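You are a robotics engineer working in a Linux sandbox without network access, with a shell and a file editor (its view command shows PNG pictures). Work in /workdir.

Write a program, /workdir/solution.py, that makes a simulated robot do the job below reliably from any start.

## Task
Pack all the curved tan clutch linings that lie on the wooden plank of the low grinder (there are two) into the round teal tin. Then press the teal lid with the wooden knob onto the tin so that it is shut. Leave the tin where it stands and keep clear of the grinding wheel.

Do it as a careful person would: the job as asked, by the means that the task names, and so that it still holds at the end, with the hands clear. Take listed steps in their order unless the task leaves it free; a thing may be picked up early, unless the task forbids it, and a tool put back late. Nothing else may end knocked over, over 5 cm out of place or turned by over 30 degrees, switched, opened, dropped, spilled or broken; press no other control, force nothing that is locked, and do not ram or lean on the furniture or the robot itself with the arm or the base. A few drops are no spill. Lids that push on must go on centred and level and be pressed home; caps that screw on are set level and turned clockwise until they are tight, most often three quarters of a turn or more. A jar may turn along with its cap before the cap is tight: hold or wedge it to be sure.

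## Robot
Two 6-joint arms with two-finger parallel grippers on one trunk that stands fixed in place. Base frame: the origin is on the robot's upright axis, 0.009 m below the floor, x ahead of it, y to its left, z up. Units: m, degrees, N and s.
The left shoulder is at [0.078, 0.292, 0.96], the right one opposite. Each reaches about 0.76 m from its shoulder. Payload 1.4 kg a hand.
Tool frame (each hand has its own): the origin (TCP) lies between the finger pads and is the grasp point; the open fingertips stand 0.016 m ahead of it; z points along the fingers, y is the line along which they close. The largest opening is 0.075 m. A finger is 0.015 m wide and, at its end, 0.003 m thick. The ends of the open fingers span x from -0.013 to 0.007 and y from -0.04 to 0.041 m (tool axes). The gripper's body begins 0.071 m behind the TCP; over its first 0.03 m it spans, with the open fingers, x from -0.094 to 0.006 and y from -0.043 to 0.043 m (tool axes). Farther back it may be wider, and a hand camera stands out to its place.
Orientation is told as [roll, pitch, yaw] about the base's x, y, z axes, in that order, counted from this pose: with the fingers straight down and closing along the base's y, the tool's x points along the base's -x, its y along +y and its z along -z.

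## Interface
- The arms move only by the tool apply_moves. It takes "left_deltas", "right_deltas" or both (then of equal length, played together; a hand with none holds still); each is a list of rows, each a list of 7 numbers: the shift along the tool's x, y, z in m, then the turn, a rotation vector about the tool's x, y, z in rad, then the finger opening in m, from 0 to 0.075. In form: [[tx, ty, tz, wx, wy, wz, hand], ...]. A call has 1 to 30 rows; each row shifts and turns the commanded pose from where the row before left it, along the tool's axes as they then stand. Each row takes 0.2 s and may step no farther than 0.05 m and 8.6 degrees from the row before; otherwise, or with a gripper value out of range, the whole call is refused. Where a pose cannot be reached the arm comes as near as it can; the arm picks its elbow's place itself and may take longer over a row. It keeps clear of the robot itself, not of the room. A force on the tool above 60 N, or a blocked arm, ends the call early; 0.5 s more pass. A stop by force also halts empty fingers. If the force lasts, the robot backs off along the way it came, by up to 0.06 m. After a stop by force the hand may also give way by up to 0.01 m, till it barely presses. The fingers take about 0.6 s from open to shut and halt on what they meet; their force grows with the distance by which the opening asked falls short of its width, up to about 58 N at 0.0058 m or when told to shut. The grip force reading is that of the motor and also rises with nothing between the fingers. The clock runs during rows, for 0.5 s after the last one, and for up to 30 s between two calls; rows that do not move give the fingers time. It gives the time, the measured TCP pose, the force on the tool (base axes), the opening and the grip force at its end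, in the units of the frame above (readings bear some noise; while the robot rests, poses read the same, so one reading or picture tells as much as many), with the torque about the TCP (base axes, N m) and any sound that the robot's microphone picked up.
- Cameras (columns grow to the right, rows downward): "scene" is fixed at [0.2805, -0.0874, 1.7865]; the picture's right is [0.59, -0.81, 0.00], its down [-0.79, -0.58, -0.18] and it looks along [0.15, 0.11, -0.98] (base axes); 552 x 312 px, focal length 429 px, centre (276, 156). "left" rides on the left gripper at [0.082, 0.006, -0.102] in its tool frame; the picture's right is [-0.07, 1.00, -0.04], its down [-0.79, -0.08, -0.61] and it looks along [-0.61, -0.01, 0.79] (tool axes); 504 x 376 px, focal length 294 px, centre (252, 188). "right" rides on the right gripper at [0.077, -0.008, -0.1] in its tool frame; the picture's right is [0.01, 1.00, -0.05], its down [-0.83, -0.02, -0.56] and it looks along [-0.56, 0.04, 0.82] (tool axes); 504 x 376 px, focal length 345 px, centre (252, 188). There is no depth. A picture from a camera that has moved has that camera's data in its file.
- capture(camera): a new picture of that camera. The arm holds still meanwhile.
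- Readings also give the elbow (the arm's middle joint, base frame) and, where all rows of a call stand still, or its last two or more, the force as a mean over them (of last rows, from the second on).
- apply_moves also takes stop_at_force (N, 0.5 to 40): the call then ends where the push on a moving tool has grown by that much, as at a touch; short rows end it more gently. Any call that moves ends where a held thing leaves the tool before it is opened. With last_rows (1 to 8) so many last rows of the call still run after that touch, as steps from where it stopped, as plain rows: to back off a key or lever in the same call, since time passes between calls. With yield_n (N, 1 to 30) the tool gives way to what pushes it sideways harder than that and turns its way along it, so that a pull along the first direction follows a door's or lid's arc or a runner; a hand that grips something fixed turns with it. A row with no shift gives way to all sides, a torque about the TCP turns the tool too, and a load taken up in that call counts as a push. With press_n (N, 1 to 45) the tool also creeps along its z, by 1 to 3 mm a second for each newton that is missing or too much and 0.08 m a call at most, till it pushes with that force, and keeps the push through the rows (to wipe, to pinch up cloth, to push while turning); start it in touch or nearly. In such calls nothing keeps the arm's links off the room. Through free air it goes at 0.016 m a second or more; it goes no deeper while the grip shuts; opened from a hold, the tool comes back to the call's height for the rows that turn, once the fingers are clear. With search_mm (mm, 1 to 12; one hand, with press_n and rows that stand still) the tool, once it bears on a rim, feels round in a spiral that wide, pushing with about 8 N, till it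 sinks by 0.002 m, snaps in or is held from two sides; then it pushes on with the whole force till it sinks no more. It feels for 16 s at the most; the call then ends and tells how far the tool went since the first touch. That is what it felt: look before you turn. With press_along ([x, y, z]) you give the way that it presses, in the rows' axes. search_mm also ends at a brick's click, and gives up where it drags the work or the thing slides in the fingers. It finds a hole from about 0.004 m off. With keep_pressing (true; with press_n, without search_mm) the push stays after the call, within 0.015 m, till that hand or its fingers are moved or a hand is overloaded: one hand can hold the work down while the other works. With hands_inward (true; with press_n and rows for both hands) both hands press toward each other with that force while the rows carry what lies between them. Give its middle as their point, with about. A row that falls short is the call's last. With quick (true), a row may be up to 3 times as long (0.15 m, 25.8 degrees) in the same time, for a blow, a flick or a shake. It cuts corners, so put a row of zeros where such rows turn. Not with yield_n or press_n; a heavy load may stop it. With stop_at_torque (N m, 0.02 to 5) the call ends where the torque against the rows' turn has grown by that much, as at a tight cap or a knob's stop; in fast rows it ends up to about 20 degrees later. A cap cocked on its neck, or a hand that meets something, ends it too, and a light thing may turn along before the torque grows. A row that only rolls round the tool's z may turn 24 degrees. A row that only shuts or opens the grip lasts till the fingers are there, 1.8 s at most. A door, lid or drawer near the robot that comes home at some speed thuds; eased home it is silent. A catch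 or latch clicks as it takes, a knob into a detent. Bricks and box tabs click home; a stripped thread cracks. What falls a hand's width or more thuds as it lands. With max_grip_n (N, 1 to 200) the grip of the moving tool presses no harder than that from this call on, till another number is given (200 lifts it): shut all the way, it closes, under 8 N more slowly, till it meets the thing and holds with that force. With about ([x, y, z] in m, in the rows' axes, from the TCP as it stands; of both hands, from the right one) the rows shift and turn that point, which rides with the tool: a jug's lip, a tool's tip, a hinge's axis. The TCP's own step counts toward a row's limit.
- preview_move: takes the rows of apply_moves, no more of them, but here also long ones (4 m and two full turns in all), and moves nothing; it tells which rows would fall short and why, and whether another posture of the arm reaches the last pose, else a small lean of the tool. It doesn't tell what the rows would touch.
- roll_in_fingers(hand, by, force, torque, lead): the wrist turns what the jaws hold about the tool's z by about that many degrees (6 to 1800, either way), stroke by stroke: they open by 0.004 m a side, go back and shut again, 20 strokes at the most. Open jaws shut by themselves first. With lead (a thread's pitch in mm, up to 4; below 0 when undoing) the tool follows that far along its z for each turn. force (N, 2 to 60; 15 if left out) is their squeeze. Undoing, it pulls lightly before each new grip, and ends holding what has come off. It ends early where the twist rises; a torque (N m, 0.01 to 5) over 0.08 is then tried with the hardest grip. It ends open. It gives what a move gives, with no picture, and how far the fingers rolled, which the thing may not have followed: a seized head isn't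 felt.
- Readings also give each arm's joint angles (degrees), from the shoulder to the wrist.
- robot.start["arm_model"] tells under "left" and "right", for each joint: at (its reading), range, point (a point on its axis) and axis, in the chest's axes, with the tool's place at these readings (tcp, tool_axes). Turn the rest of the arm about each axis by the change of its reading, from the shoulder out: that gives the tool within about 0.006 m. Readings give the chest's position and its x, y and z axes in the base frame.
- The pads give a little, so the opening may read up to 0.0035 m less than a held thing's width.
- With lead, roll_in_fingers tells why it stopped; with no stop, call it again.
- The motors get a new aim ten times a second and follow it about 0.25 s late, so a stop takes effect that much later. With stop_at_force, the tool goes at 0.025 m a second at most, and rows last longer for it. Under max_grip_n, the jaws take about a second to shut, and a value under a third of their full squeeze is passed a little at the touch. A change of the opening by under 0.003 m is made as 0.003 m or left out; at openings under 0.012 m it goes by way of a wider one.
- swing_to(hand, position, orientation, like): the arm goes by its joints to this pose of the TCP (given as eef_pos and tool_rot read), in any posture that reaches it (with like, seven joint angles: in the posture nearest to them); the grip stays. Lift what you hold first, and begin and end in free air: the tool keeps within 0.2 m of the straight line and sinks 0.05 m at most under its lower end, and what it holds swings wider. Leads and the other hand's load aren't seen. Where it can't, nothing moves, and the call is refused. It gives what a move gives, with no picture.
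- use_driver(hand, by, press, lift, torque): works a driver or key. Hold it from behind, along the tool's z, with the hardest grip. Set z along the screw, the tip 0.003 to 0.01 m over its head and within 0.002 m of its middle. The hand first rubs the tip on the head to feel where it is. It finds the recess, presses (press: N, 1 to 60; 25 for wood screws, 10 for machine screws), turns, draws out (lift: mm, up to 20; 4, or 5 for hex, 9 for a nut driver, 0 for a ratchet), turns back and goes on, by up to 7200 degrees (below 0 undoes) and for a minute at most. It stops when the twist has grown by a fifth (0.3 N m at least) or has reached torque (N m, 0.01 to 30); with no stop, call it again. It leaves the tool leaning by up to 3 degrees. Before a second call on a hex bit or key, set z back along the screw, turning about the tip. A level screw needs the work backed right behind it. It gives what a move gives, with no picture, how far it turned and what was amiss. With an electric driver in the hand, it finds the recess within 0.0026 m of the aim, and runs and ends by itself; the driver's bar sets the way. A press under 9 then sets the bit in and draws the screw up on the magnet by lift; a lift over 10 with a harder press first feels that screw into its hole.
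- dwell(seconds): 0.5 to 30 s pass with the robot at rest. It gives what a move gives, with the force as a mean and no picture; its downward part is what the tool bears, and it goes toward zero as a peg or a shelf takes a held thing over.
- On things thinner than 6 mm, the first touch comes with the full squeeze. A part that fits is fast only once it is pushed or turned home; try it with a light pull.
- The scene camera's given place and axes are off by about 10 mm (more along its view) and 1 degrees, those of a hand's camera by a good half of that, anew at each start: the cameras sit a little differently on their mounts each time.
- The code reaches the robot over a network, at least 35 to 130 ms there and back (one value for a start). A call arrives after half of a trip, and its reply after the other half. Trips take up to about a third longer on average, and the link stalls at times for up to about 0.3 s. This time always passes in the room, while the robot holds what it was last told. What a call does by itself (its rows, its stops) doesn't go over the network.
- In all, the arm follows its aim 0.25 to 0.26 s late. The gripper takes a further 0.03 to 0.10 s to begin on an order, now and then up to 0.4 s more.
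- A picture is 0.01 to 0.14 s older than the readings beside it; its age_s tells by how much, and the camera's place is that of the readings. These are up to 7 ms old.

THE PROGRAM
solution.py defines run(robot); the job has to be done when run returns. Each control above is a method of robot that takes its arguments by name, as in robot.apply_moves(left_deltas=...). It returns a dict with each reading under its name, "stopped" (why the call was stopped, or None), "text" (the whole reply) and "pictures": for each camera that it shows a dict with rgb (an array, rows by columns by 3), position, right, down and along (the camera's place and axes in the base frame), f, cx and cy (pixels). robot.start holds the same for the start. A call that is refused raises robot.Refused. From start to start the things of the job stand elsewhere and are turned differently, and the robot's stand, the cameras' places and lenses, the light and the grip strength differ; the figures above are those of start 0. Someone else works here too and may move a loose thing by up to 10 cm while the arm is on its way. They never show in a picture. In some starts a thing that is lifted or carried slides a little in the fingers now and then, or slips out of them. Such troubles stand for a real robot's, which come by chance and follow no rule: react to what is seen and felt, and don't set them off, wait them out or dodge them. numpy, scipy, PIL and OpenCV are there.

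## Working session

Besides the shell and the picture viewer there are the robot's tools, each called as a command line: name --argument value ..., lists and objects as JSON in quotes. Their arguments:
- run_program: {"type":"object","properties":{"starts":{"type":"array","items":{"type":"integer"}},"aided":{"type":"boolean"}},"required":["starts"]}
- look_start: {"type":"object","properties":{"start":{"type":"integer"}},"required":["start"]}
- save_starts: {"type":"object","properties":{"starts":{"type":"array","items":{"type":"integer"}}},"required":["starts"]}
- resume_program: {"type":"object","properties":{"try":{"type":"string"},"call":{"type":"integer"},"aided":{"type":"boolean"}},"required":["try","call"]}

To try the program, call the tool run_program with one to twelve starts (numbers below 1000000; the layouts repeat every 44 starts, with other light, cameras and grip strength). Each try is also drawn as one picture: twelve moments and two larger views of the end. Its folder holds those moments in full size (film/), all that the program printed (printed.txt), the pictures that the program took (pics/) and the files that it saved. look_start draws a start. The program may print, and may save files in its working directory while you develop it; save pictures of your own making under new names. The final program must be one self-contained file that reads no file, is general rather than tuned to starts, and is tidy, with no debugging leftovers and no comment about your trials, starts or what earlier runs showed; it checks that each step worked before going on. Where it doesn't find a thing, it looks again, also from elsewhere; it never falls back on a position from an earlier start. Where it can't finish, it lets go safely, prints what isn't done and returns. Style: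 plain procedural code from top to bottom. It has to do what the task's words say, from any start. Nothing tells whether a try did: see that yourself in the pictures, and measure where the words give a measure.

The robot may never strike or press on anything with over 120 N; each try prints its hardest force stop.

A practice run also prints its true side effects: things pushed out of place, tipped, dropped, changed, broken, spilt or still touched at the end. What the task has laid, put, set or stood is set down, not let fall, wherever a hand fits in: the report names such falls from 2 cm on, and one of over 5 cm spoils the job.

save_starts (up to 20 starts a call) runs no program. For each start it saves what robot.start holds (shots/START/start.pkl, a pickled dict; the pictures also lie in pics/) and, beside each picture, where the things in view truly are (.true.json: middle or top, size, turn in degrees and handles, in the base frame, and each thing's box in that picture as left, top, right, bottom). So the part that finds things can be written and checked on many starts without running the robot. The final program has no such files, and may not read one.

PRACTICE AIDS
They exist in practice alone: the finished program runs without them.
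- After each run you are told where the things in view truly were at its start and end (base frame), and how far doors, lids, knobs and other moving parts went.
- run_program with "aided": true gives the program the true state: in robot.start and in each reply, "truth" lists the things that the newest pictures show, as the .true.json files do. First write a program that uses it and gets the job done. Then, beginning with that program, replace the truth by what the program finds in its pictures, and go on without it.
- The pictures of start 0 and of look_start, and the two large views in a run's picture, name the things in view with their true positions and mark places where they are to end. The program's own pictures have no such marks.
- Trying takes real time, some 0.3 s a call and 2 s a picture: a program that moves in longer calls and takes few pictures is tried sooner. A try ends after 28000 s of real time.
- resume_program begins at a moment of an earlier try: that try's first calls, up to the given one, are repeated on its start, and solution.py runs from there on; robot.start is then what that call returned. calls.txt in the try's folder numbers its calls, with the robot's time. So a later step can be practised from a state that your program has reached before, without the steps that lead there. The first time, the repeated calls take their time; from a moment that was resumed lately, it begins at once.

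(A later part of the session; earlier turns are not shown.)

View /workdir/view/a.png

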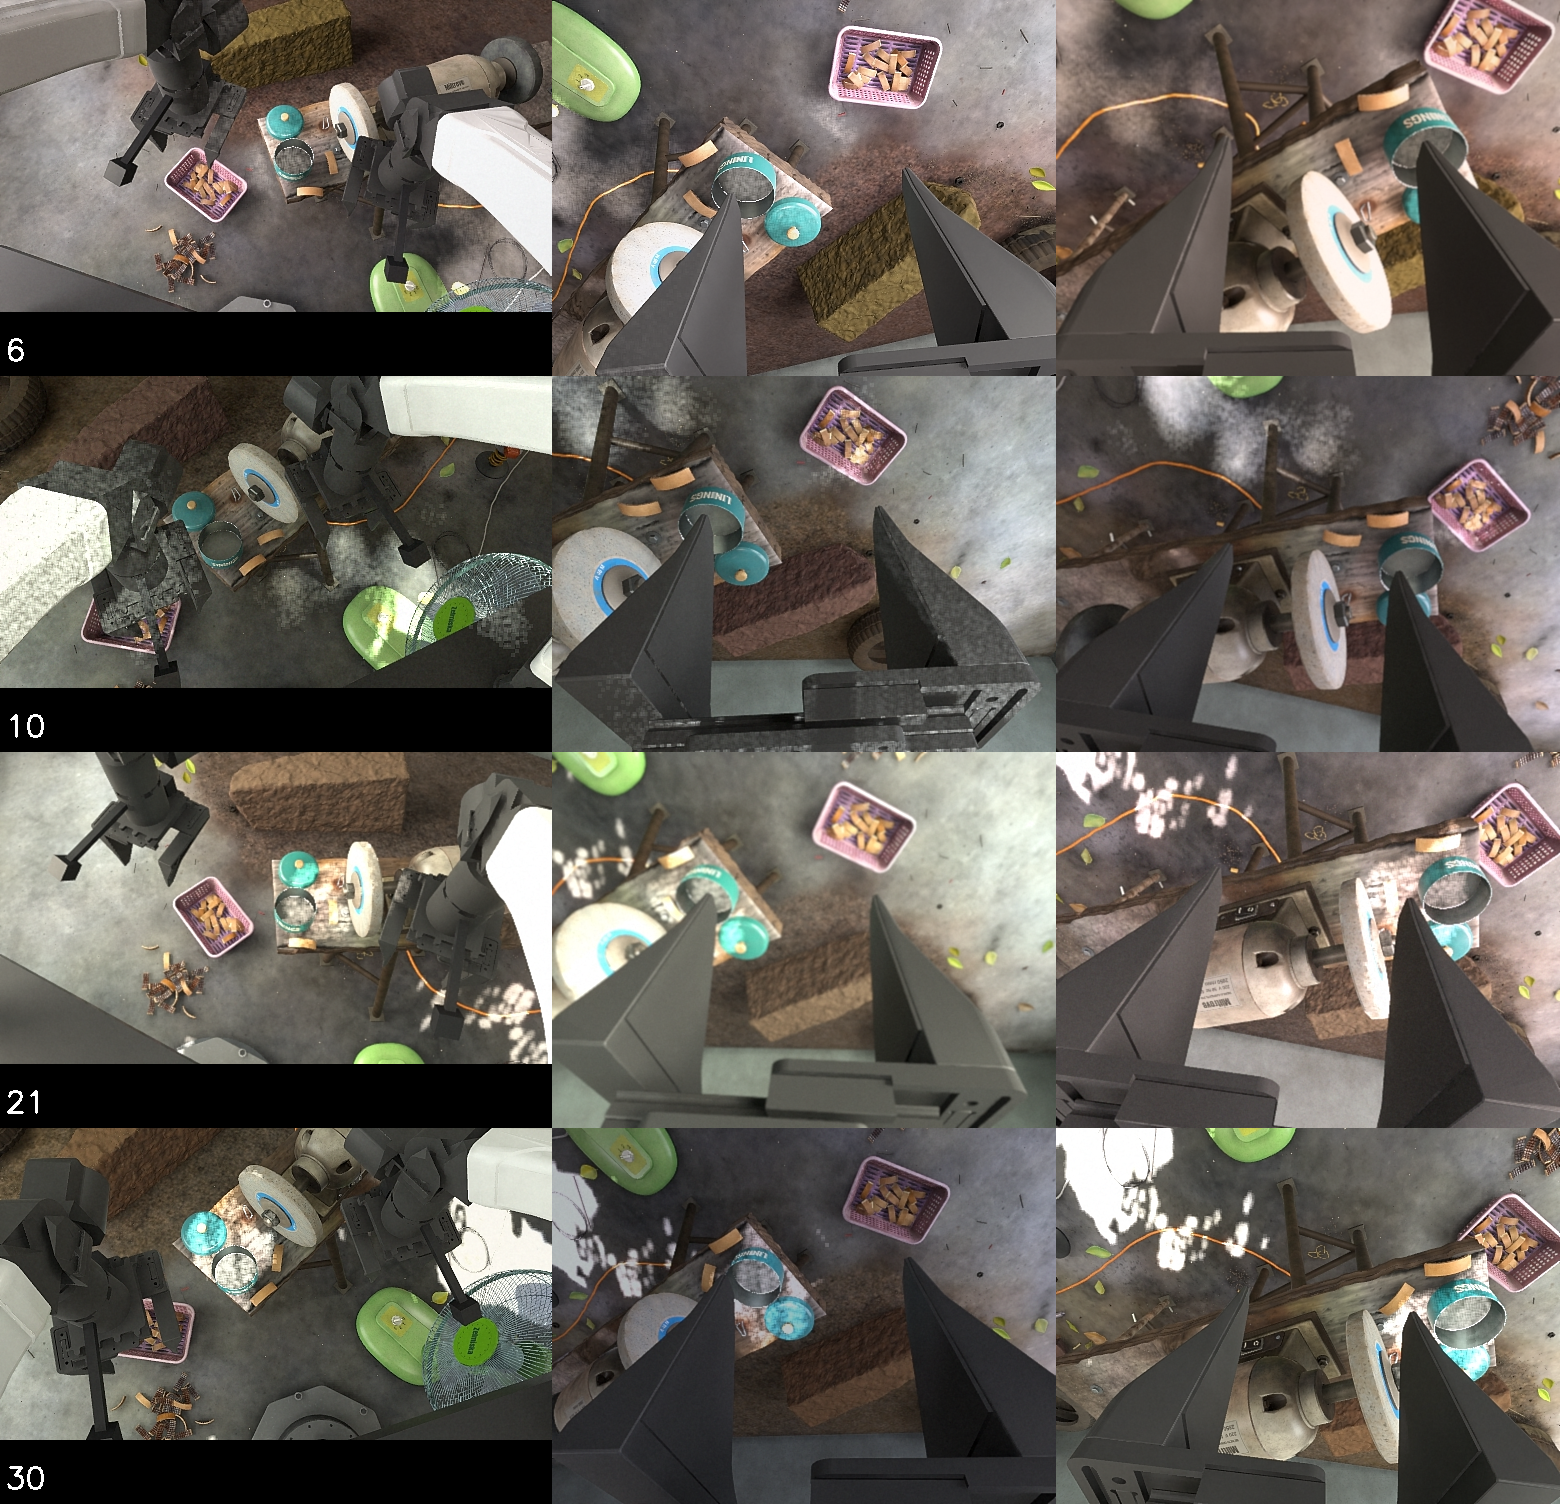

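View /workdir/view/b.png

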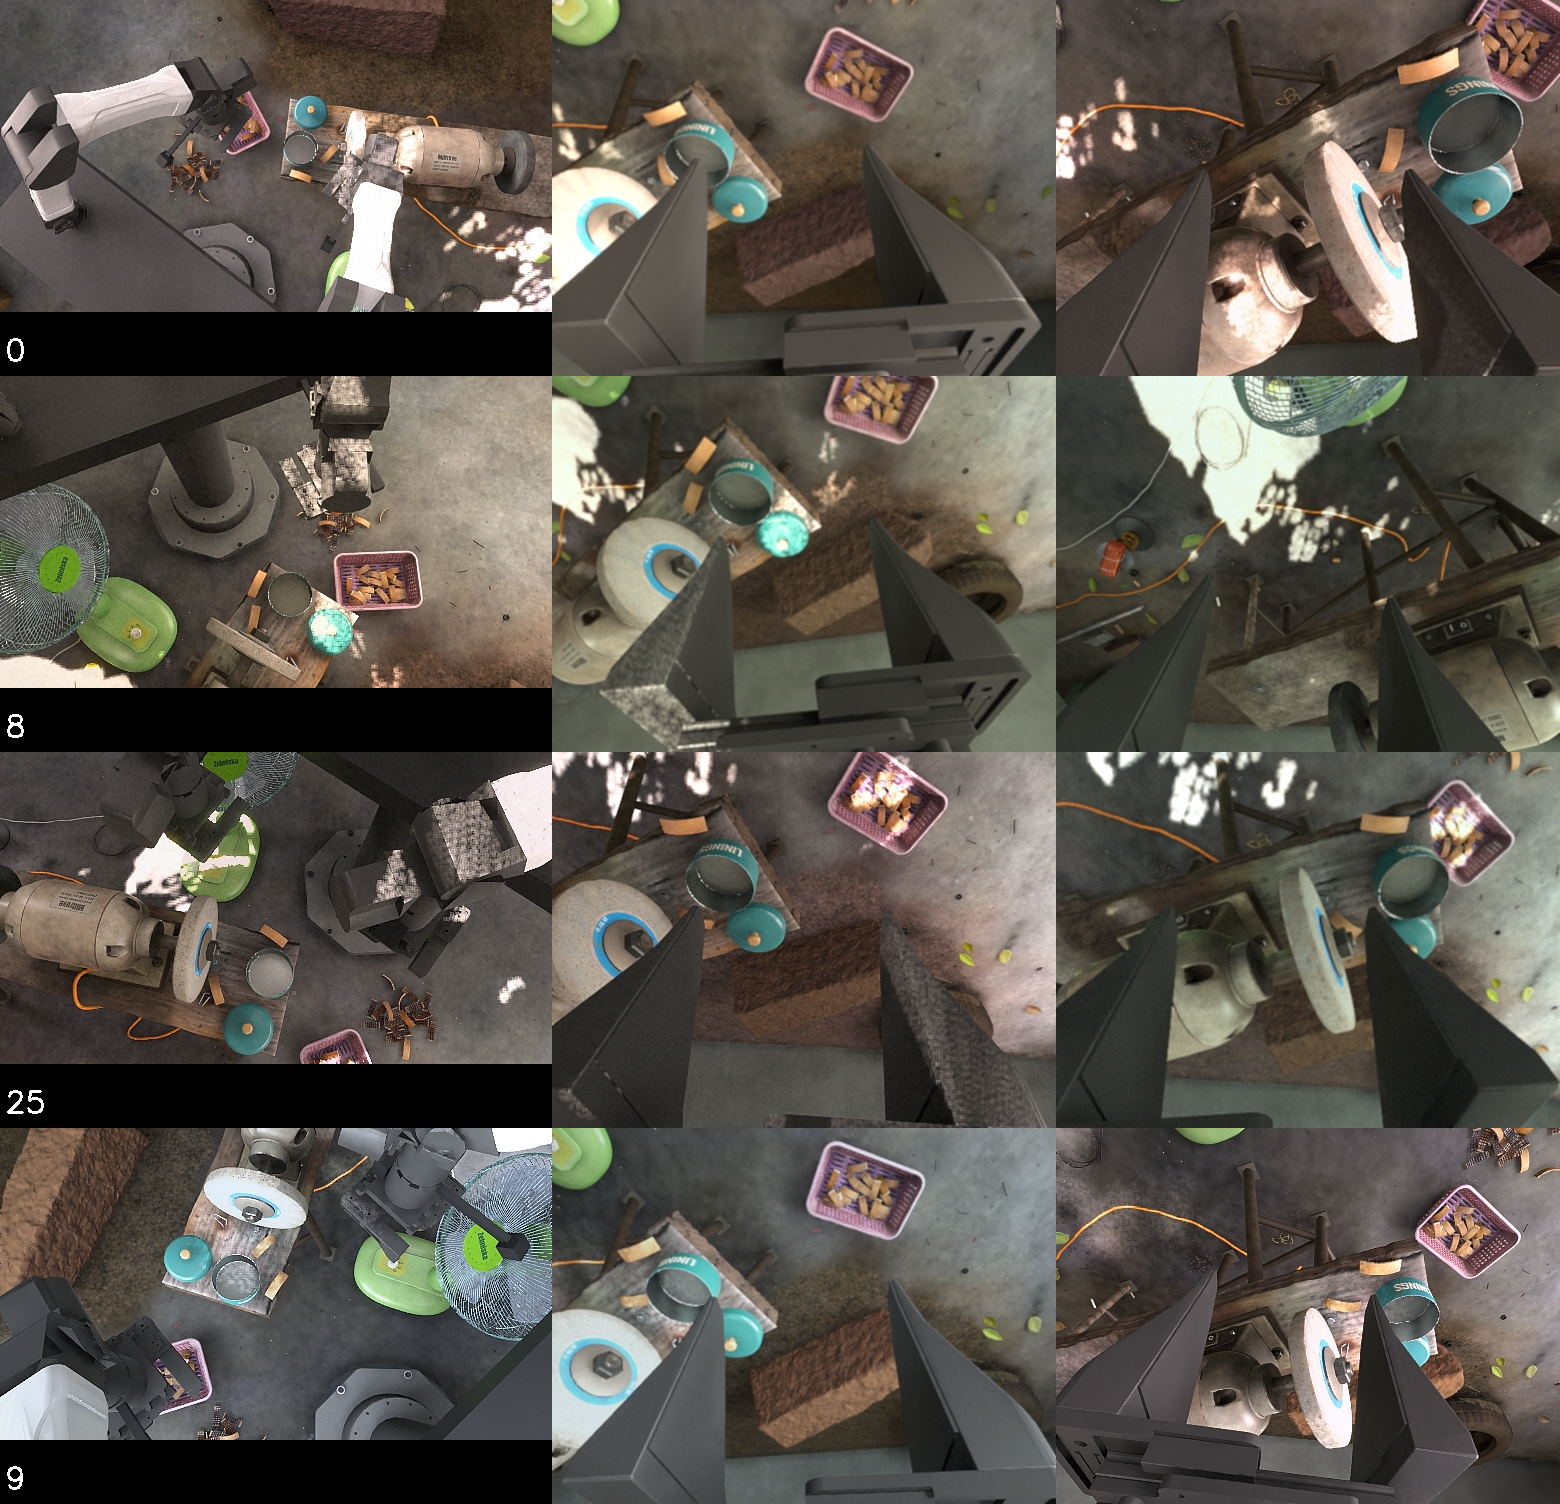

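```bash
cd /workdir; cat > tab2.py <<'E'
import json,glob,pickle,numpy as np,os
np.set_printoptions(precision=3,suppress=True,linewidth=200)
for s in sorted(int(x) for x in os.listdir('shots')):
    th=json.load(open(f'shots/{s}/pics/000_scene.true.json'))['things']
    tin=[t for t in th if t['name']=='packing tin'][0]
    a=np.radians(tin['yaw']+31.4)
    w=[t for t in th if 'wheel' in t['name']]
    if w: a=np.arctan2(w[0]['axis'][1],w[0]['axis'][0])
    u=np.array([np.cos(a),np.sin(a)]);v=np.array([-u[1],u[0]])
    o=np.array(tin['centre'][:2]); z=tin['foot_top_z'][0]
    out=f"{s:2d} z={z} a={np.degrees(a):.0f} "
    for t in sorted(th,key=lambda t:(t['name'],t['centre'][0])):
        if t['name'] in('clutch lining','lid','low grinder wheel'):
            c=np.array(t.get('pivot',t['centre'])); d=c[:2]-o
            out+=f" | {t['name'][-6:]} {d@u:.3f} {d@v:.3f}"
            if 'lining' in t['name']: out+=f" yaw {(t['yaw']-np.degrees(a)+90)%180-90:.0f}"
    print(out)
E
python3 tab2.py
```

```text
 0 z=0.559 a=-59  | lining 0.007 -0.076 yaw -14 | lining 0.086 -0.003 yaw 52 | lid 0.022 0.114 |  wheel 0.137 -0.010
 1 z=0.558 a=-63  | lining 0.015 -0.083 yaw -19 | lining 0.096 -0.054 yaw 48 | lid 0.023 0.114 |  wheel 0.138 -0.009
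 2 z=0.55 a=-56  | lining 0.006 -0.077 yaw -17 | lining 0.088 -0.047 yaw 68 | lid 0.022 0.115 |  wheel 0.138 -0.009
 3 z=0.549 a=-59  | lining 0.018 -0.079 yaw 0 | lining 0.102 -0.048 yaw 17 | lid 0.023 0.115 |  wheel 0.137 -0.009
 4 z=0.548 a=-64  | lining -0.006 -0.084 yaw -22 | lining 0.093 -0.070 yaw -11 | lid 0.023 0.114 |  wheel 0.137 -0.010
 5 z=0.559 a=-61  | lining -0.005 -0.076 yaw -10 | lining 0.081 -0.046 yaw 38 | lid 0.022 0.115 |  wheel 0.137 -0.009
 6 z=0.552 a=-52  | lining 0.011 -0.084 yaw -22 | lining 0.092 -0.032 yaw 80 |  wheel 0.138 -0.008
 7 z=0.548 a=-63  | lining -0.007 -0.083 yaw -22 | lining 0.070 -0.060 yaw -88 | lid 0.022 0.115 |  wheel 0.137 -0.009
 8 z=0.546 a=-53  | lining 0.011 -0.078 yaw 5 | lining 0.084 -0.044 yaw 20 | lid 0.022 0.115
 9 z=0.544 a=-56  | lining 0.015 -0.080 yaw -19 | lining 0.092 -0.033 yaw -31 | lid 0.022 0.115 |  wheel 0.137 -0.009
10 z=0.544 a=-66  | lining 0.018 -0.078 yaw -10 | lining 0.096 -0.063 yaw -25 |  wheel 0.137 -0.009
11 z=0.552 a=-64  | lining -0.005 -0.078 yaw -30 | lining 0.098 -0.050 yaw 4 | lid 0.022 0.116 |  wheel 0.137 -0.008
12 z=0.554 a=-58  | lining 0.001 -0.080 yaw -16 | lining 0.101 -0.044 yaw 27 | lid 0.022 0.115 |  wheel 0.137 -0.009
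13 z=0.556 a=-59  | lining 0.008 -0.076 yaw -12 | lining 0.090 -0.024 yaw -80 | lid 0.023 0.115 |  wheel 0.138 -0.008
14 z=0.549 a=-53  | lining 0.018 -0.073 yaw 2 | lining 0.090 -0.050 yaw 61 | lid 0.022 0.115 |  wheel 0.137 -0.008
15 z=0.553 a=-52  | lining -0.000 -0.081 yaw -18 | lining 0.097 -0.043 yaw 50 | lid 0.023 0.115 |  wheel 0.137 -0.009
16 z=0.559 a=-59  | lining 0.002 -0.074 yaw -11 | lining 0.091 -0.044 yaw 43 | lid 0.023 0.115 |  wheel 0.137 -0.009
17 z=0.542 a=-60  | lining 0.001 -0.083 yaw -24 | lining 0.086 -0.062 yaw -24 | lid 0.022 0.115 |  wheel 0.137 -0.008
18 z=0.544 a=-64  | lining 0.002 -0.075 yaw -11 | lining 0.098 -0.052 yaw -28 | lid 0.021 0.114 |  wheel 0.137 -0.009
19 z=0.546 a=-58  | lining -0.005 -0.077 yaw -9 | lining 0.096 -0.033 yaw 18 | lid 0.023 0.115 |  wheel 0.138 -0.009
20 z=0.558 a=-57  | lining -0.007 -0.075 yaw -15 | lining 0.098 -0.036 yaw -49 | lid 0.024 0.114 |  wheel 0.137 -0.010
21 z=0.542 a=-59  | lining 0.009 -0.077 yaw -11 | lining 0.091 -0.004 yaw 85 |  wheel 0.137 -0.009
22 z=0.548 a=-60  | lining 0.010 -0.079 yaw -16 | lining 0.101 -0.040 yaw -39 | lid 0.022 0.114 |  wheel 0.137 -0.009
23 z=0.551 a=-61  | lining 0.015 -0.082 yaw -21 | lining 0.087 -0.034 yaw 15 | lid 0.022 0.115 |  wheel 0.137 -0.009
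24 z=0.556 a=-56  | lining 0.021 -0.077 yaw -11 | lining 0.088 -0.040 yaw -72 | lid 0.023 0.115 |  wheel 0.137 -0.009
25 z=0.551 a=-64  | lining 0.009 -0.084 yaw -25 | lining 0.105 0.051 yaw -60 | lid 0.023 0.115 |  wheel 0.136 -0.010
26 z=0.56 a=-64  | lining 0.010 -0.078 yaw -13 | lining 0.081 -0.053 yaw -79 | lid 0.023 0.115 |  wheel 0.137 -0.009
27 z=0.554 a=-53  | lining 0.016 -0.077 yaw -12 | lining 0.083 -0.010 yaw -68 | lid 0.021 0.115 |  wheel 0.138 -0.008
28 z=0.545 a=-53  | lining 0.003 -0.073 yaw -11 | lining 0.087 -0.039 yaw 68 | lid 0.023 0.115 |  wheel 0.138 -0.008
29 z=0.547 a=-65  | lining -0.007 -0.080 yaw -18 | lining 0.111 -0.065 yaw 34 | lid 0.022 0.115 |  wheel 0.137 -0.008
30 z=0.559 a=-57  | lining 0.003 -0.077 yaw -9 | lining 0.085 -0.047 yaw 32 |  wheel 0.137 -0.009
31 z=0.56 a=-64  | lining -0.004 -0.074 yaw -14 | lining 0.083 -0.056 yaw -11 | lid 0.023 0.115 |  wheel 0.137 -0.010
32 z=0.552 a=-59  | lining -0.006 -0.073 yaw -18 | lining 0.071 -0.031 yaw 68 | lid 0.023 0.115 |  wheel 0.137 -0.009
33 z=0.544 a=-56  | lining -0.004 -0.074 yaw -13 | lining 0.105 -0.054 yaw -20 | lid 0.023 0.115 |  wheel 0.138 -0.009
34 z=0.541 a=-53  | lining 0.002 -0.074 yaw -11 | lining 0.076 -0.021 yaw 60 | lid 0.022 0.115 |  wheel 0.137 -0.010
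35 z=0.555 a=-64  | lining -0.001 -0.077 yaw -10 | lining 0.094 -0.056 yaw -21 | lid 0.022 0.115 |  wheel 0.137 -0.008
36 z=0.558 a=-61  | lining 0.008 -0.081 yaw -18 | lining 0.079 -0.012 yaw 61 | lid 0.023 0.115 |  wheel 0.137 -0.010
37 z=0.547 a=-64  | lining 0.012 -0.075 yaw -6 | lining 0.092 -0.044 yaw 71 | lid 0.023 0.115 |  wheel 0.137 -0.008
39 z=0.557 a=-60  | lining 0.019 -0.085 yaw -22 | lining 0.090 -0.055 yaw -23 | lid 0.022 0.114 |  wheel 0.137 -0.008
```

save_starts --starts '[40,41,42,43]'

```text
shots/40: start.pkl, pics/000_scene.true.json, pics/000_right.true.json, pics/000_left.true.json
shots/41: start.pkl, pics/000_scene.true.json, pics/000_right.true.json, pics/000_left.true.json
shots/42: start.pkl, pics/000_scene.true.json, pics/000_right.true.json, pics/000_left.true.json
shots/43: start.pkl, pics/000_scene.true.json, pics/000_right.true.json, pics/000_left.true.json
```

look_start --start 25

```text
t: 0.0
left_eef_pos: [0.3251, 0.0803, 0.8959]
left_tool_rot: [0.1, -0.6, -0.2]
left_wrist_force: [-0.7, -0.4, 0.3]
left_ft_torque: [-0.01, -0.02, 0.0]
left_width: 0.075
left_finger_force: 0.0
left_joint angles: [35.6, 25.4, 0.0, 92.6, 61.6, 90.4, 35.4]
left_elbow: [0.168, 0.222, 1.199]
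right_eef_pos: [0.3667, -0.2257, 0.899]
right_tool_rot: [-0.2, -0.3, 0.0]
right_wrist_force: [-0.2, -0.8, -0.5]
right_ft_torque: [0.01, -0.02, 0.0]
right_width: 0.075
right_finger_force: 0.0
right_joint angles: [12.1, 21.0, 0.0, 98.2, 60.6, 90.3, 12.1]
right_elbow: [0.1722, -0.2761, 1.2071]
chest position: [0.0002, 0.0001, 0.9601]
chest axes: [[1.0, -0.0002, 0.0], [0.0002, 1.0, 0.0], [0.0, 0.0, 1.0]]
pictures: runs/004_start25/pics/000_scene.png, runs/004_start25/pics/000_right.png, runs/004_start25/pics/000_left.png
```

```bash
cd /workdir; python3 tab2.py | tail -5; python3 - <<'E'
import cv2,numpy as np
a=cv2.imread('shots/25/pics/000_scene.png')[130:312,130:330]
b=cv2.imread('shots/9/pics/000_scene.png')[20:202,140:340]
cv2.imwrite('view/a.png',cv2.resize(np.hstack([a,b]),None,fx=4,fy=4,interpolation=cv2.INTER_CUBIC))
E
```

```text
39 z=0.557 a=-60  | lining 0.019 -0.085 yaw -22 | lining 0.090 -0.055 yaw -23 | lid 0.022 0.114 |  wheel 0.137 -0.008
40 z=0.555 a=-60  | lining 0.024 -0.081 yaw -18 | lining 0.087 -0.028 yaw 46 | lid 0.022 0.115 |  wheel 0.137 -0.008
41 z=0.559 a=-58  | lining 0.002 -0.074 yaw -11 | lining 0.077 -0.039 yaw 81 | lid 0.023 0.114 |  wheel 0.137 -0.010
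42 z=0.551 a=-59  | lining 0.001 -0.074 yaw -12 | lining 0.079 -0.054 yaw 12 | lid 0.023 0.115 |  wheel 0.137 -0.009
43 z=0.55 a=-62  | lining 0.011 -0.079 yaw -14 | lining 0.099 -0.050 yaw 22 | lid 0.023 0.115 |  wheel 0.137 -0.009
```

View /workdir/view/a.png

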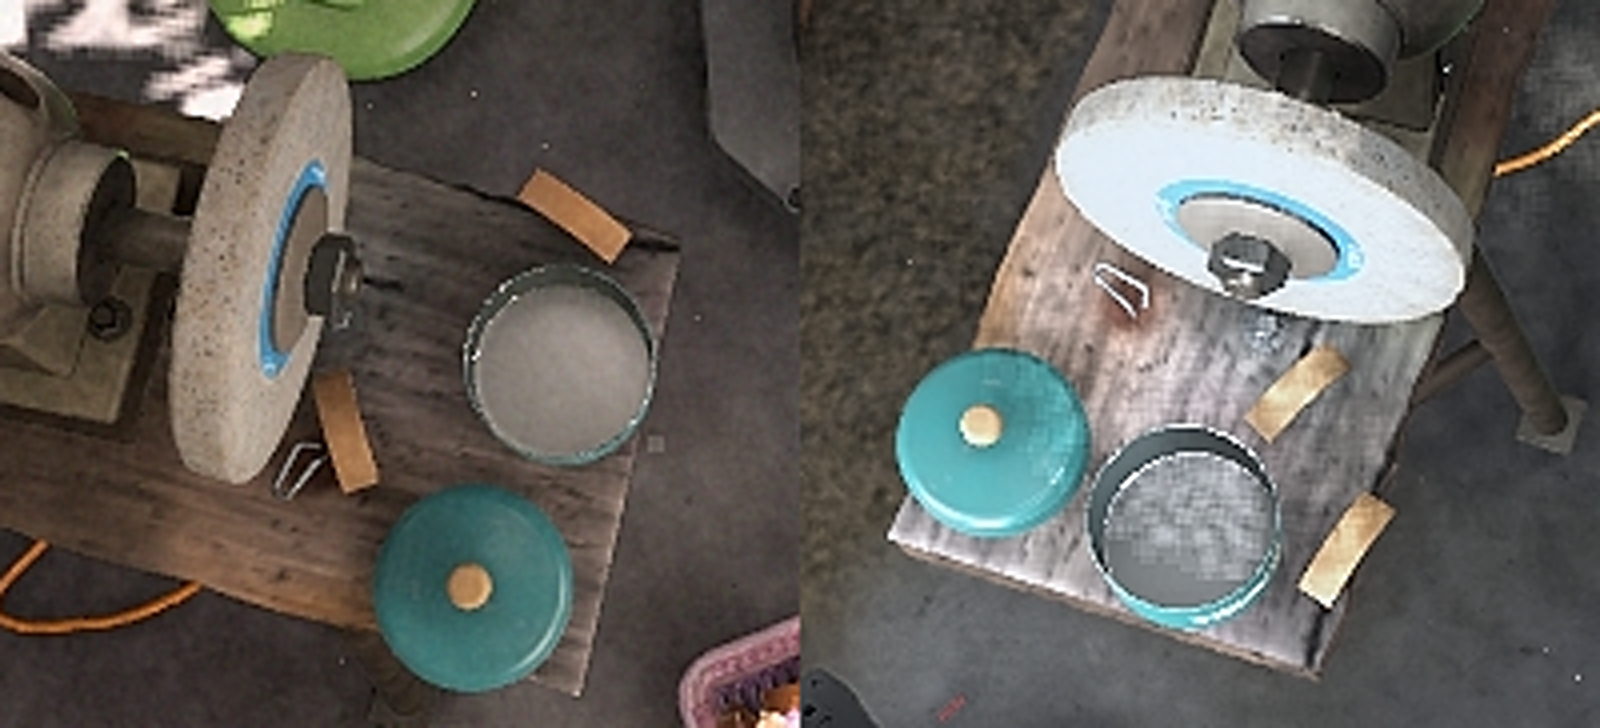

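```bash
cd /workdir; cat > common.py <<'E'
import json,pickle,os,numpy as np,cv2
from scipy.spatial.transform import Rotation as Rot
np.set_printoptions(precision=4,suppress=True,linewidth=200)
STARTS=sorted(int(x) for x in os.listdir('/workdir/shots'))
def load(s):
    d=pickle.load(open(f'/workdir/shots/{s}/start.pkl','rb'))
    tr={c:json.load(open(f'/workdir/shots/{s}/pics/000_{c}.true.json'))['things'] for c in ['scene','left','right']}
    return d,tr
def proj(p,P):
    R=np.array([p['right'],p['down'],p['along']]); q=(np.atleast_2d(P)-p['position'])@R.T
    return np.c_[p['cx']+p['f']*q[:,0]/q[:,2],p['cy']+p['f']*q[:,1]/q[:,2]]
def corners(t):
    a=np.radians(t['yaw']);R=Rot.from_euler('z',a).as_matrix()
    return np.array([t['centre']+R@(np.array(t['size'])*[i,j,k]/2) for i in(-1,1) for j in(-1,1) for k in(-1,1)])
E
python3 - <<'E'
from common import *
for s in STARTS[:24]:
    d,tr=load(s); out=f'{s:2d}'
    for c in ['scene','left','right']:
        p=d['pictures'][c]; e=[]
        for t in tr[c]:
            if t['name']=='clutch lining' and t.get('box'):
                q=proj(p,corners(t)); b=np.r_[q.min(0),q.max(0)]
                dd=np.array(t['box'])-b
                e.append((dd[:2]+dd[2:])/2)
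        out+=f' | {c} '+' '.join(str(np.round(np.degrees(x/p["f"]),1)) for x in e)
    print(out)
E
```

```text
 0 | scene [-0.1  0.4] [0.1 0.4] | left [-1.2 -2. ] [-0.8 -2.2] | right [ 1.5 -2.4] [ 1.6 -3. ]
 1 | scene [ 0.2 -0. ] [0.3 0.1] | left [ 0.5 -1. ] [ 0.6 -1.2] | right [ 0.  -0.2] [0.5 0.2]
 2 | scene [0.4 0.8] [0.3 0.8] | left [-1.   0.1] [-0.5  0.4] | right [1.3 4.1] [1.2 4.7]
 3 | scene [-0.8 -0.6] [-0.8 -0.6] | left [-2.7 -3.4] [-1.7 -3.5] | right [ 2.5 -1.7] [ 1.7 -1.2]
 4 | scene [-0.3  0.6] [-0.3  0.4] | left [-2.2 -1.9] [-1.8 -1.8] | right [ 0.9 -1.6] [ 0.8 -1.8]
 5 | scene [-0.8  0.4] [-0.8  0.5] | left [0.6 0.3] [0.5 0.5] | right [1.7 2.3] [1.6 2.3]
 6 | scene [0.6 0.8] [0.7 0.8] | left [-0.1  2.2] [-0.5  2.2] | right [ 0.1 -1.3] [ 0.  -1.6]
 7 | scene [-0.3 -0.3] [-0.4 -0.2] | left [-0.9  2.2] [-1.2  1.9] | right [-0.7  0. ] [-0.8  0.6]
 8 | scene [-0.5  0.3] [-0.5  0.4] | left [-0.5 -4.8] [-0.6 -5.1] | right 
 9 | scene [0.7 0.9] [0.8 0.9] | left [-1.   3.1] [0.  2.8] | right [-1.8  0.8] [-2.   1.1]
10 | scene [-2.4  1. ] [-2.4  0.9] | left [-3.4 -1.3] [-3.1 -1.8] | right [ 0.6 -1.7] [ 0.6 -1.7]
11 | scene [-1.   0.3] [-1.   0.3] | left [-1.2  7. ] [-0.5  7.6] | right [ 0.1 -1. ] [-0.2 -1.3]
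12 | scene [ 0.1 -1.8] [-0.2 -1.1] | left [-2.6 -3.8] [-1.5 -3.9] | right [ 3.5 -0.2] [ 2.4 -1.1]
13 | scene [-0.8  0.2] [-0.8  0.2] | left [ 1.2 -0.6] [ 1.1 -0.1] | right [0.3 0.8] [0.2 1.1]
14 | scene [-0.9 -0.6] [-1.  -0.5] | left [1.3 1.5] [1.3 1.6] | right [-0.5 -1.9] [ 0.2 -1.2]
15 | scene [ 1.  -0.3] [ 0.9 -0.3] | left [-0.7  0.2] [-1.2 -0.3] | right [ 2.9 -3.2] [ 3.1 -4.1]
16 | scene [-1.3 -0.5] [-0.8 -0.6] | left [-2.2  1.2] [-2.5  0.8] | right [ 1.9 -0.1] [ 2.4 -0.2]
17 | scene [-0.8  0. ] [-0.7 -0.1] | left [0.3 2.5] [0.2 2.4] | right [1.6 4. ] [1.9 4.4]
18 | scene [-0.3 -0.9] [-0.4 -0.8] | left [-2.   0.6] [-2.2  0.2] | right [1.  0.1] [1.4 0.1]
19 | scene [-0.2  0.9] [-0.1  0.9] | left [-2.2  2. ] [-2.5  1.8] | right [-0.7 -0.3] [-0.8  0.1]
20 | scene [-0.5 -1.1] [-0.3 -1.2] | left [-0.4 -1. ] [ 0.5 -0.9] | right [-1.2  0.7] [-1.1  1.5]
21 | scene [ 0.7 -0.4] [ 0.6 -0.6] | left [-1.6  0.3] [-0.9  0.5] | right [-0.6  1.7] [-0.3  2.2]
22 | scene [0.3 0.7] [0.3 0.6] | left [ 1.9 -3.1] [ 2.1 -2.9] | right [1.6 1.7] [0.8 1.1]
23 | scene [ 0.2 -0.8] [ 0.1 -0.7] | left [-1.2 -0.1] [ 0.6 -0.4] | right [-0.3 -2.3] [-0.3 -2.5]
```

```bash
cd /workdir; cat > kin.py <<'E'
import numpy as np
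from scipy.spatial.transform import Rotation as Rot
J=[0,1,3,4,5,6]
def rot(v):
    a=np.linalg.norm(v)
    if a<1e-12: return np.eye(3)
    x,y,z=v/a;K=np.array([[0,-z,y],[z,0,-x],[-y,x,0]])
    return np.eye(3)+np.sin(a)*K+(1-np.cos(a))*K@K
def model(d,hand):
    m=d['arm_model'][hand]; c=np.array(d['chest position'])
    ax=np.array(m['axis'])[J]; ax/=np.linalg.norm(ax,axis=1)[:,None]
    U,_,V=np.linalg.svd(np.array(m['tool_axes']).T)
    return dict(at=np.radians(m['at'])[J],lim=np.radians(m['range'])[J],pt=np.array(m['point'])[J]+c,ax=ax,tcp=np.array(m['tcp'])+c,R=U@V)
def fk(m,q,jac=False):
    R=np.eye(3);t=np.zeros(3);pts=[];axs=[]
    for i in range(6):
        pts.append(R@m['pt'][i]+t);axs.append(R@m['ax'][i])
        Ri=rot(m['ax'][i]*(q[i]-m['at'][i]))
        t=t+R@(m['pt'][i]-Ri@m['pt'][i]);R=R@Ri
    p=R@m['tcp']+t;Rt=R@m['R']
    if not jac: return p,Rt
    pts=np.array(pts);axs=np.array(axs)
    return p,Rt,np.vstack([np.cross(axs,p-pts).T,axs.T]),pts
def ik(m,p,R,q=None,it=60):
    q=m['at'].copy() if q is None else q.copy()
    W=np.array([1,1,1,.2,.2,.2])
    for k in range(it):
        p0,R0,Jc,_=fk(m,q,True)
        e=np.r_[p-p0,Rot.from_matrix(R@R0.T).as_rotvec()]*W
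        if np.linalg.norm(e)<1e-5:break
        A=Jc*W[:,None]
        dq=np.linalg.solve(A.T@A+1e-4*np.eye(6),A.T@e)
        q=np.clip(q+dq*min(1,.4/np.abs(dq).max()),m['lim'][:,0],m['lim'][:,1])
    return q,np.linalg.norm(e)
R0=np.diag([-1.,1,-1])
def toolR(rpy): return Rot.from_euler('xyz',rpy,degrees=True).as_matrix()@R0
E
python3 - <<'E'
from common import *; from kin import *
d,tr=load(0)
for h in ['left','right']:
    m=model(d,h); print(m['R'],toolR(d[h+'_tool_rot']))
    for s in [1,8,25]:
        d2,_=load(s); q=np.radians(d2['arm_model'][h]['at'])[J]; p,R=fk(m,q); print(p,d2[h+'_eef_pos'],np.degrees(Rot.from_matrix(R@toolR(d2[h+'_tool_rot']).T).as_rotvec()))
for s in STARTS:
    d,tr=load(s); th=tr['scene']
    tin=[t for t in th if t['name']=='packing tin'][0]
    lid=[t for t in th if t['name']=='lid']
    if not lid: continue
    out=f'{s:2d}'
    for h in ['left','right']:
        m=model(d,h)
        for P in [np.array(lid[0]['handles'][0]),np.array(tin['centre'])+[0,0,0.055],np.array(tin['centre'])+[0,0,-0.012]]:
            az=np.arctan2(*(P-m['pt'][0])[[1,0]])
            ok=[t for t in range(0,85,5) if ik(m,P,toolR([0,-t,np.degrees(az)]))[1]<1e-3]
            out+=f' {h[0]} {ok[:1]+ok[-1:]}'
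        out+=' |'
    print(out)
E
```

```text
[[-1.      0.0026  0.0048]
 [ 0.0026  1.      0.0032]
 [-0.0048  0.0032 -1.    ]] [[-1.      0.0017  0.0052]
 [ 0.0017  1.      0.0035]
 [-0.0052  0.0035 -1.    ]]
[0.3225 0.0868 0.9283] [0.3227, 0.0867, 0.9286] [-0.0247  0.0266 -0.0392]
[0.3556 0.1621 0.8797] [0.3556, 0.1624, 0.88] [ 0.0104 -0.015   0.0219]
[0.3251 0.0799 0.8956] [0.3251, 0.0803, 0.8959] [-0.028   0.0036  0.0215]
[[-1.     -0.0014 -0.002 ]
 [-0.0015  1.      0.006 ]
 [ 0.002   0.006  -1.    ]] [[-1.     -0.0017 -0.0018]
 [-0.0017  1.      0.0052]
 [ 0.0017  0.0052 -1.    ]]
[ 0.3629 -0.1555  0.8914] [0.3631, -0.1555, 0.8917] [-0.0414  0.0075  0.0035]
[ 0.3442 -0.4964  0.8927] [0.3445, -0.4963, 0.8928] [ 0.0178 -0.0149 -0.0396]
[ 0.3667 -0.2257  0.8989] [0.3667, -0.2257, 0.899] [-0.025   0.0249 -0.007 ]
 0 l [40, 80] l [15, 80] l [20, 80] | r [55, 80] r [20, 80] r [20, 80] |
 1 l [40, 80] l [20, 80] l [20, 80] | r [50, 80] r [15, 80] r [20, 80] |
 2 l [20, 80] l [0, 65] l [0, 65] | r [65, 75] r [20, 80] r [25, 80] |
 3 l [30, 80] l [5, 70] l [10, 70] | r [45, 80] r [15, 75] r [15, 80] |
 4 l [] l [30, 80] l [35, 80] | r [60, 75] r [20, 80] r [25, 80] |
 5 l [55, 80] l [25, 80] l [30, 80] | r [60, 80] r [20, 80] r [25, 80] |
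 7 l [50, 80] l [25, 80] l [25, 80] | r [50, 80] r [15, 80] r [20, 80] |
 8 l [25, 80] l [5, 70] l [10, 70] | r [] r [20, 80] r [25, 80] |
 9 l [45, 80] l [20, 80] l [25, 80] | r [] r [35, 80] r [40, 80] |
11 l [40, 80] l [15, 80] l [20, 80] | r [50, 80] r [15, 80] r [20, 80] |
12 l [35, 80] l [15, 80] l [20, 80] | r [50, 80] r [15, 80] r [20, 80] |
13 l [20, 80] l [0, 70] l [5, 65] | r [50, 80] r [15, 80] r [20, 80] |
14 l [15, 80] l [0, 65] l [0, 65] | r [50, 80] r [15, 80] r [20, 80] |
15 l [30, 80] l [5, 75] l [10, 75] | r [] r [25, 80] r [30, 80] |
16 l [40, 80] l [15, 80] l [20, 80] | r [] r [25, 80] r [30, 80] |
17 l [60, 75] l [30, 80] l [35, 80] | r [70, 70] r [20, 80] r [25, 80] |
18 l [65, 75] l [30, 80] l [35, 80] | r [55, 80] r [15, 80] r [20, 80] |
19 l [25, 80] l [5, 70] l [10, 70] | r [50, 80] r [15, 80] r [20, 80] |
20 l [50, 80] l [25, 80] l [25, 80] | r [] r [25, 80] r [30, 80] |
22 l [50, 80] l [25, 80] l [25, 80] | r [55, 80] r [20, 80] r [25, 80] |
23 l [35, 80] l [15, 75] l [20, 80] | r [40, 80] r [10, 75] r [15, 75] |
24 l [40, 80] l [15, 80] l [20, 80] | r [] r [30, 80] r [35, 80] |
25 l [40, 80] l [20, 80] l [20, 80] | r [35, 80] r [5, 70] r [10, 70] |
26 l [50, 80] l [25, 80] l [25, 80] | r [60, 80] r [20, 80] r [25, 80] |
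27 l [25, 80] l [5, 70] l [10, 70] | r [50, 80] r [15, 80] r [20, 80] |
28 l [35, 80] l [15, 75] l [15, 75] | r [] r [25, 80] r [30, 80] |
29 l [35, 80] l [10, 75] l [15, 75] | r [35, 80] r [5, 70] r [10, 70] |
31 l [65, 75] l [30, 80] l [35, 80] | r [50, 80] r [15, 80] r [20, 80] |
32 l [55, 80] l [25, 80] l [30, 80] | r [] r [25, 80] r [30, 80] |
33 l [35, 80] l [10, 75] l [15, 75] | r [60, 75] r [20, 80] r [25, 80] |
34 l [45, 80] l [20, 80] l [25, 80] | r [] r [30, 80] r [35, 80] |
35 l [35, 80] l [15, 80] l [20, 80] | r [30, 80] r [0, 70] r [5, 70] |
36 l [25, 80] l [5, 70] l [10, 70] | r [40, 80] r [10, 75] r [15, 75] |
37 l [45, 80] l [20, 80] l [25, 80] | r [60, 75] r [20, 80] r [25, 80] |
39 l [35, 80] l [15, 80] l [20, 80] | r [35, 80] r [5, 70] r [10, 70] |
40 l [20, 80] l [0, 70] l [5, 70] | r [45, 80] r [15, 75] r [15, 80] |
41 l [45, 80] l [20, 80] l [25, 80] | r [] r [25, 80] r [30, 80] |
42 l [50, 80] l [25, 80] l [25, 80] | r [] r [25, 80] r [30, 80] |
43 l [30, 80] l [5, 75] l [10, 75] | r [50, 80] r [15, 80] r [20, 80] |
```

```bash
cd /workdir; mkdir -p exp; cat > exp/head.py <<'E'
import pickle,time
LOG=[]
class Rec:
    def __init__(s,r): s.r=r; s.start=r.start; s.Refused=r.Refused; LOG.append(('start',{},r.start)); s.last=r.start
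    def __getattr__(s,n):
        f=getattr(s.r,n)
        def g(**k):
            o=f(**k); LOG.append((n,k,o))
            if 'left_eef_pos' in o: s.last=o
            return o
        return g
def pose(o,h): return np.array(o[h+'_eef_pos']),toolR(o[h+'_tool_rot'])
def rows_to(p0,R0_,p1,R1,w,ds=.03,da=6):
    rv=Rot.from_matrix(R0_.T@R1).as_rotvec()
    n=int(max(1,np.ceil(np.linalg.norm(p1-p0)/ds),np.ceil(np.degrees(np.linalg.norm(rv))/da)))
    return [[*map(float,(R0_@rot(rv*i/n)).T@(p1-p0)/n),*map(float,rv/n),w] for i in range(n)]
def show(tag,o,h,p=None,R=None):
    pm,Rm=pose(o,h)
    s=f"{tag} t={o['t']} pos={pm} rot={o[h+'_tool_rot']} F={o[h+'_wrist_force']} w={o[h+'_width']} g={o[h+'_finger_force']} stop={o['stopped']} pics={list(o.get('pictures',{}))}"
    if p is not None: s+=f" err={np.round((pm-p)*1000,1)} {np.round(np.degrees(Rot.from_matrix(Rm@R.T).as_rotvec()),1)}"
    print(s)
def run(robot):
    r=Rec(robot)
    try: main(r)
    finally: pickle.dump(LOG,open('log.pkl','wb'))
E
cat > exp/e1.py <<'E'
def main(r):
    h='left'
    p,R=pose(r.start,h)
    for i in range(2):
        o=r.apply_moves(left_deltas=[[0,0,0,0,0,0,.075]]); show('zero',o,h,p,R)
    print(o['text']); print(list(o.keys()))
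    for tp,rpy in [([.40,.15,.80],[0,-10,-20]),([.45,.10,.72],[0,-30,-30]),([.45,.10,.72],[0,-30,-30]),([.45,.10,.722],[0,-30,-30]),([.45,.10,.724],[0,-30,-30]),([.45,.10,.726],[0,-30,-30]),([.45,.10,.728],[0,-30,-30]),([.45,.10,.73],[0,-30,-30]),([.45,.10,.735],[0,-30,-30]),([.45,.10,.74],[0,-30,-30]),([.45,.102,.74],[0,-30,-30]),([.45,.104,.74],[0,-30,-30]),([.45,.106,.74],[0,-30,-30]),([.45,.11,.74],[0,-30,-30]),([.45,.12,.74],[0,-30,-30]),([.45,.11,.74],[0,-30,-30]),([.45,.10,.74],[0,-30,-30]),([.45,.10,.72],[0,-30,-30])]:
        tp=np.array(tp);tR=toolR(rpy)
        o=r.apply_moves(left_deltas=rows_to(p,R,tp,tR,.075)); p,R=tp,tR; show('mv',o,h,p,R); print('    ',o['left_joint angles'])
    o=r.dwell(seconds=2); show('dwell',o,h,p,R)
    o=r.capture(camera='left'); print(o['text']); print(list(o.keys()))
    o=r.capture(camera='right')
    o=r.capture(camera='scene')
    o=r.preview_move(left_deltas=[[0,0,.1,0,0,0,.075],[0,0,.3,0,0,0,.075]]); print(o)
    tp=np.array([.40,.1,.85]);
    o=r.swing_to(hand='left',position=list(map(float,tp)),orientation=[0,0,0]); show('swing',o,h,tp,toolR([0,0,0])); print(o['text'])
    o=r.apply_moves(left_deltas=[[0,0,0,0,0,0,.03]]); show('zero',o,h,tp,toolR([0,0,0]))
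    o=r.capture(camera='left')
    o=r.apply_moves(left_deltas=[[0,0,0,0,0,0,.0]]); show('zero',o,h,tp,toolR([0,0,0]))
    o=r.capture(camera='left')
E
cat kin.py exp/head.py exp/e1.py > solution.py
```

```text
(no output)
```

run_program --starts '[0]' --aided true

```text
start 0: the program ran to its end; ended at 23 s after 30 calls; force stops 0; side effects: none; picture: runs/005_start0/film.png
truly, at the start (base frame, m): clutch lining middle [0.567, -0.068, 0.565], turned 173.0 degrees; packing tin middle [0.525, 0.007, 0.584], turned -90.0 degrees; clutch lining middle [0.464, -0.039, 0.565], turned -73.0 degrees; low grinder wheel middle [0.682, -0.268, 0.684], turned to -0.0 degrees (shut 0.0, open 360.0); lid middle [0.634, 0.048, 0.581], turned -90.0 degrees
truly, at the end (base frame, m): clutch lining middle [0.567, -0.068, 0.565], turned 173.0 degrees; packing tin middle [0.525, 0.007, 0.584], turned -90.0 degrees; clutch lining middle [0.464, -0.039, 0.565], turned -73.0 degrees; low grinder wheel middle [0.682, -0.268, 0.684], turned to -0.0 degrees (shut 0.0, open 360.0); lid middle [0.634, 0.048, 0.581], turned -90.0 degrees
truly, parts that move: low grinder wheel turns from 0 (shut) to 360 (open) degrees: -0 at the start, -0 to -0 on the way, -0 at the end
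71 0.1012 0.7208] rot=[-0.1, -29.7, -30.2] F=[-2.7, 2.6, 2.6] w=0.075 g=0.0 stop=None pics=[] err=[-2.9  1.2  0.8] [ 0.1  0.3 -0.2]
taken
['stopped', 'text', 'taken', 'truth', 'pictures']
{'stopped': None, 'text': 'left hand would fall short: row 2 (row 2: joint 2 at its end (1 is at the shoulder); short by 0.145 m and 0.0 degrees; no clear posture reaches the last pose from here)', 'left hand would fall short': 'row 2 (row 2: joint 2 at its end (1 is at the shoulder); short by 0.145 m and 0.0 degrees; no clear posture reaches the last pose from here)', 'truth': [{'name': 'clutch lining', 'centre': [0.567, -0.068, 0.565], 'size': [0.062, 0.02, 0.013], 'yaw': 173.0, 'tilt': 0, 'foot_top_z': [0.559, 0.572]}, {'name': 'packing tin', 'centre': [0.525, 0.007, 0.584], 'size': [0.096, 0.096, 0.05], 'yaw': -90.0, 'tilt': 0, 'foot_top_z': [0.559, 0.609]}, {'name': 'clutch lining', 'centre': [0.464, -0.039, 0.565], 'size': [0.062, 0.02, 0.013], 'yaw': -73.0, 'tilt': 0, 'foot_top_z': [0.559, 0.572]}, {'name': 'lid', 'centre': [0.634, 0.048, 0.581], 'size': [0.101, 0.101, 0.044], 'yaw': -90.0, 'tilt': 0, 'foot_top_z': [0.559, 0.603], 'handles': [[0.634, 0.048, 0.598]]}, {'name': 'low grinder wheel', 'centre': [0.682, -0.268, 0.684], 'moves': 'turns', 'axis': [0.52, -0.85, 0.0], 'pivot': [0.588, -0.115, 0.684], 'now': -0.0, 'shut_open': [0.0, 360.0]}], 'pictures': {}}
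swing t=20.9 pos=[0.3974 0.1018 0.8439] rot=[0.3, 0.9, 0.1] F=[5.1, -2.1, -1.2] w=0.075 g=0.0 stop=None pics=[] err=[-2.6  1.8 -6.1] [0.3 0.9 0.1]
t: 20.9
left_eef_pos: [0.3974, 0.1018, 0.8439]
left_tool_rot: [0.3, 0.9, 0.1]
left_wrist_force: [5.1, -2.1, -1.2]
left_ft_torque: [-0.03, -0.01, -0.07]
left_width: 0.075
left_finger_force: 0.0
left_joint angles: [27.4, 41.0, 0.0, 80.2, 59.7, 89.8, 27.4]
left_elbow: [0.232, 0.211, 1.159]
right_eef_pos: [0.4224, -0.1734, 0.8361]
right_tool_rot: [0.4, 0.1, 0.1]
right_wrist_force: [-0.4, -0.4, -0.1]
right_ft_torque: [-0.01, 0.0, -0.01]
right_width: 0.075
right_finger_force: 0.0
right_joint angles: [17.1, 39.8, 0.0, 84.1, 56.1, 89.6, 17.1]
right_elbow: [0.24, -0.244, 1.163]
chest position: [-0.0001, -0.0001, 0.9598]
chest axes: [[1.0, 0.0, 0.0], [0.0, 1.0, 0.0], [0.0, 0.0, 1.0]]
zero t=22.1 pos=[0.3986 0.1018 0.845 ] rot=[0.2, 0.9, 0.1] F=[3.3, -1.3, -1.0] w=0.0304 g=0.0 stop=None pics=[] err=[-1.4  1.8 -5. ] [0.2 0.9 0.1]
zero t=23.1 pos=[0.3984 0.1018 0.8453] rot=[0.3, 0.9, 0.1] F=[-0.6, 0.8, -2.1] w=0.0 g=39.6 stop=None pics=[] err=[-1.6  1.8 -4.7] [0.3 0.9 0.1]
```

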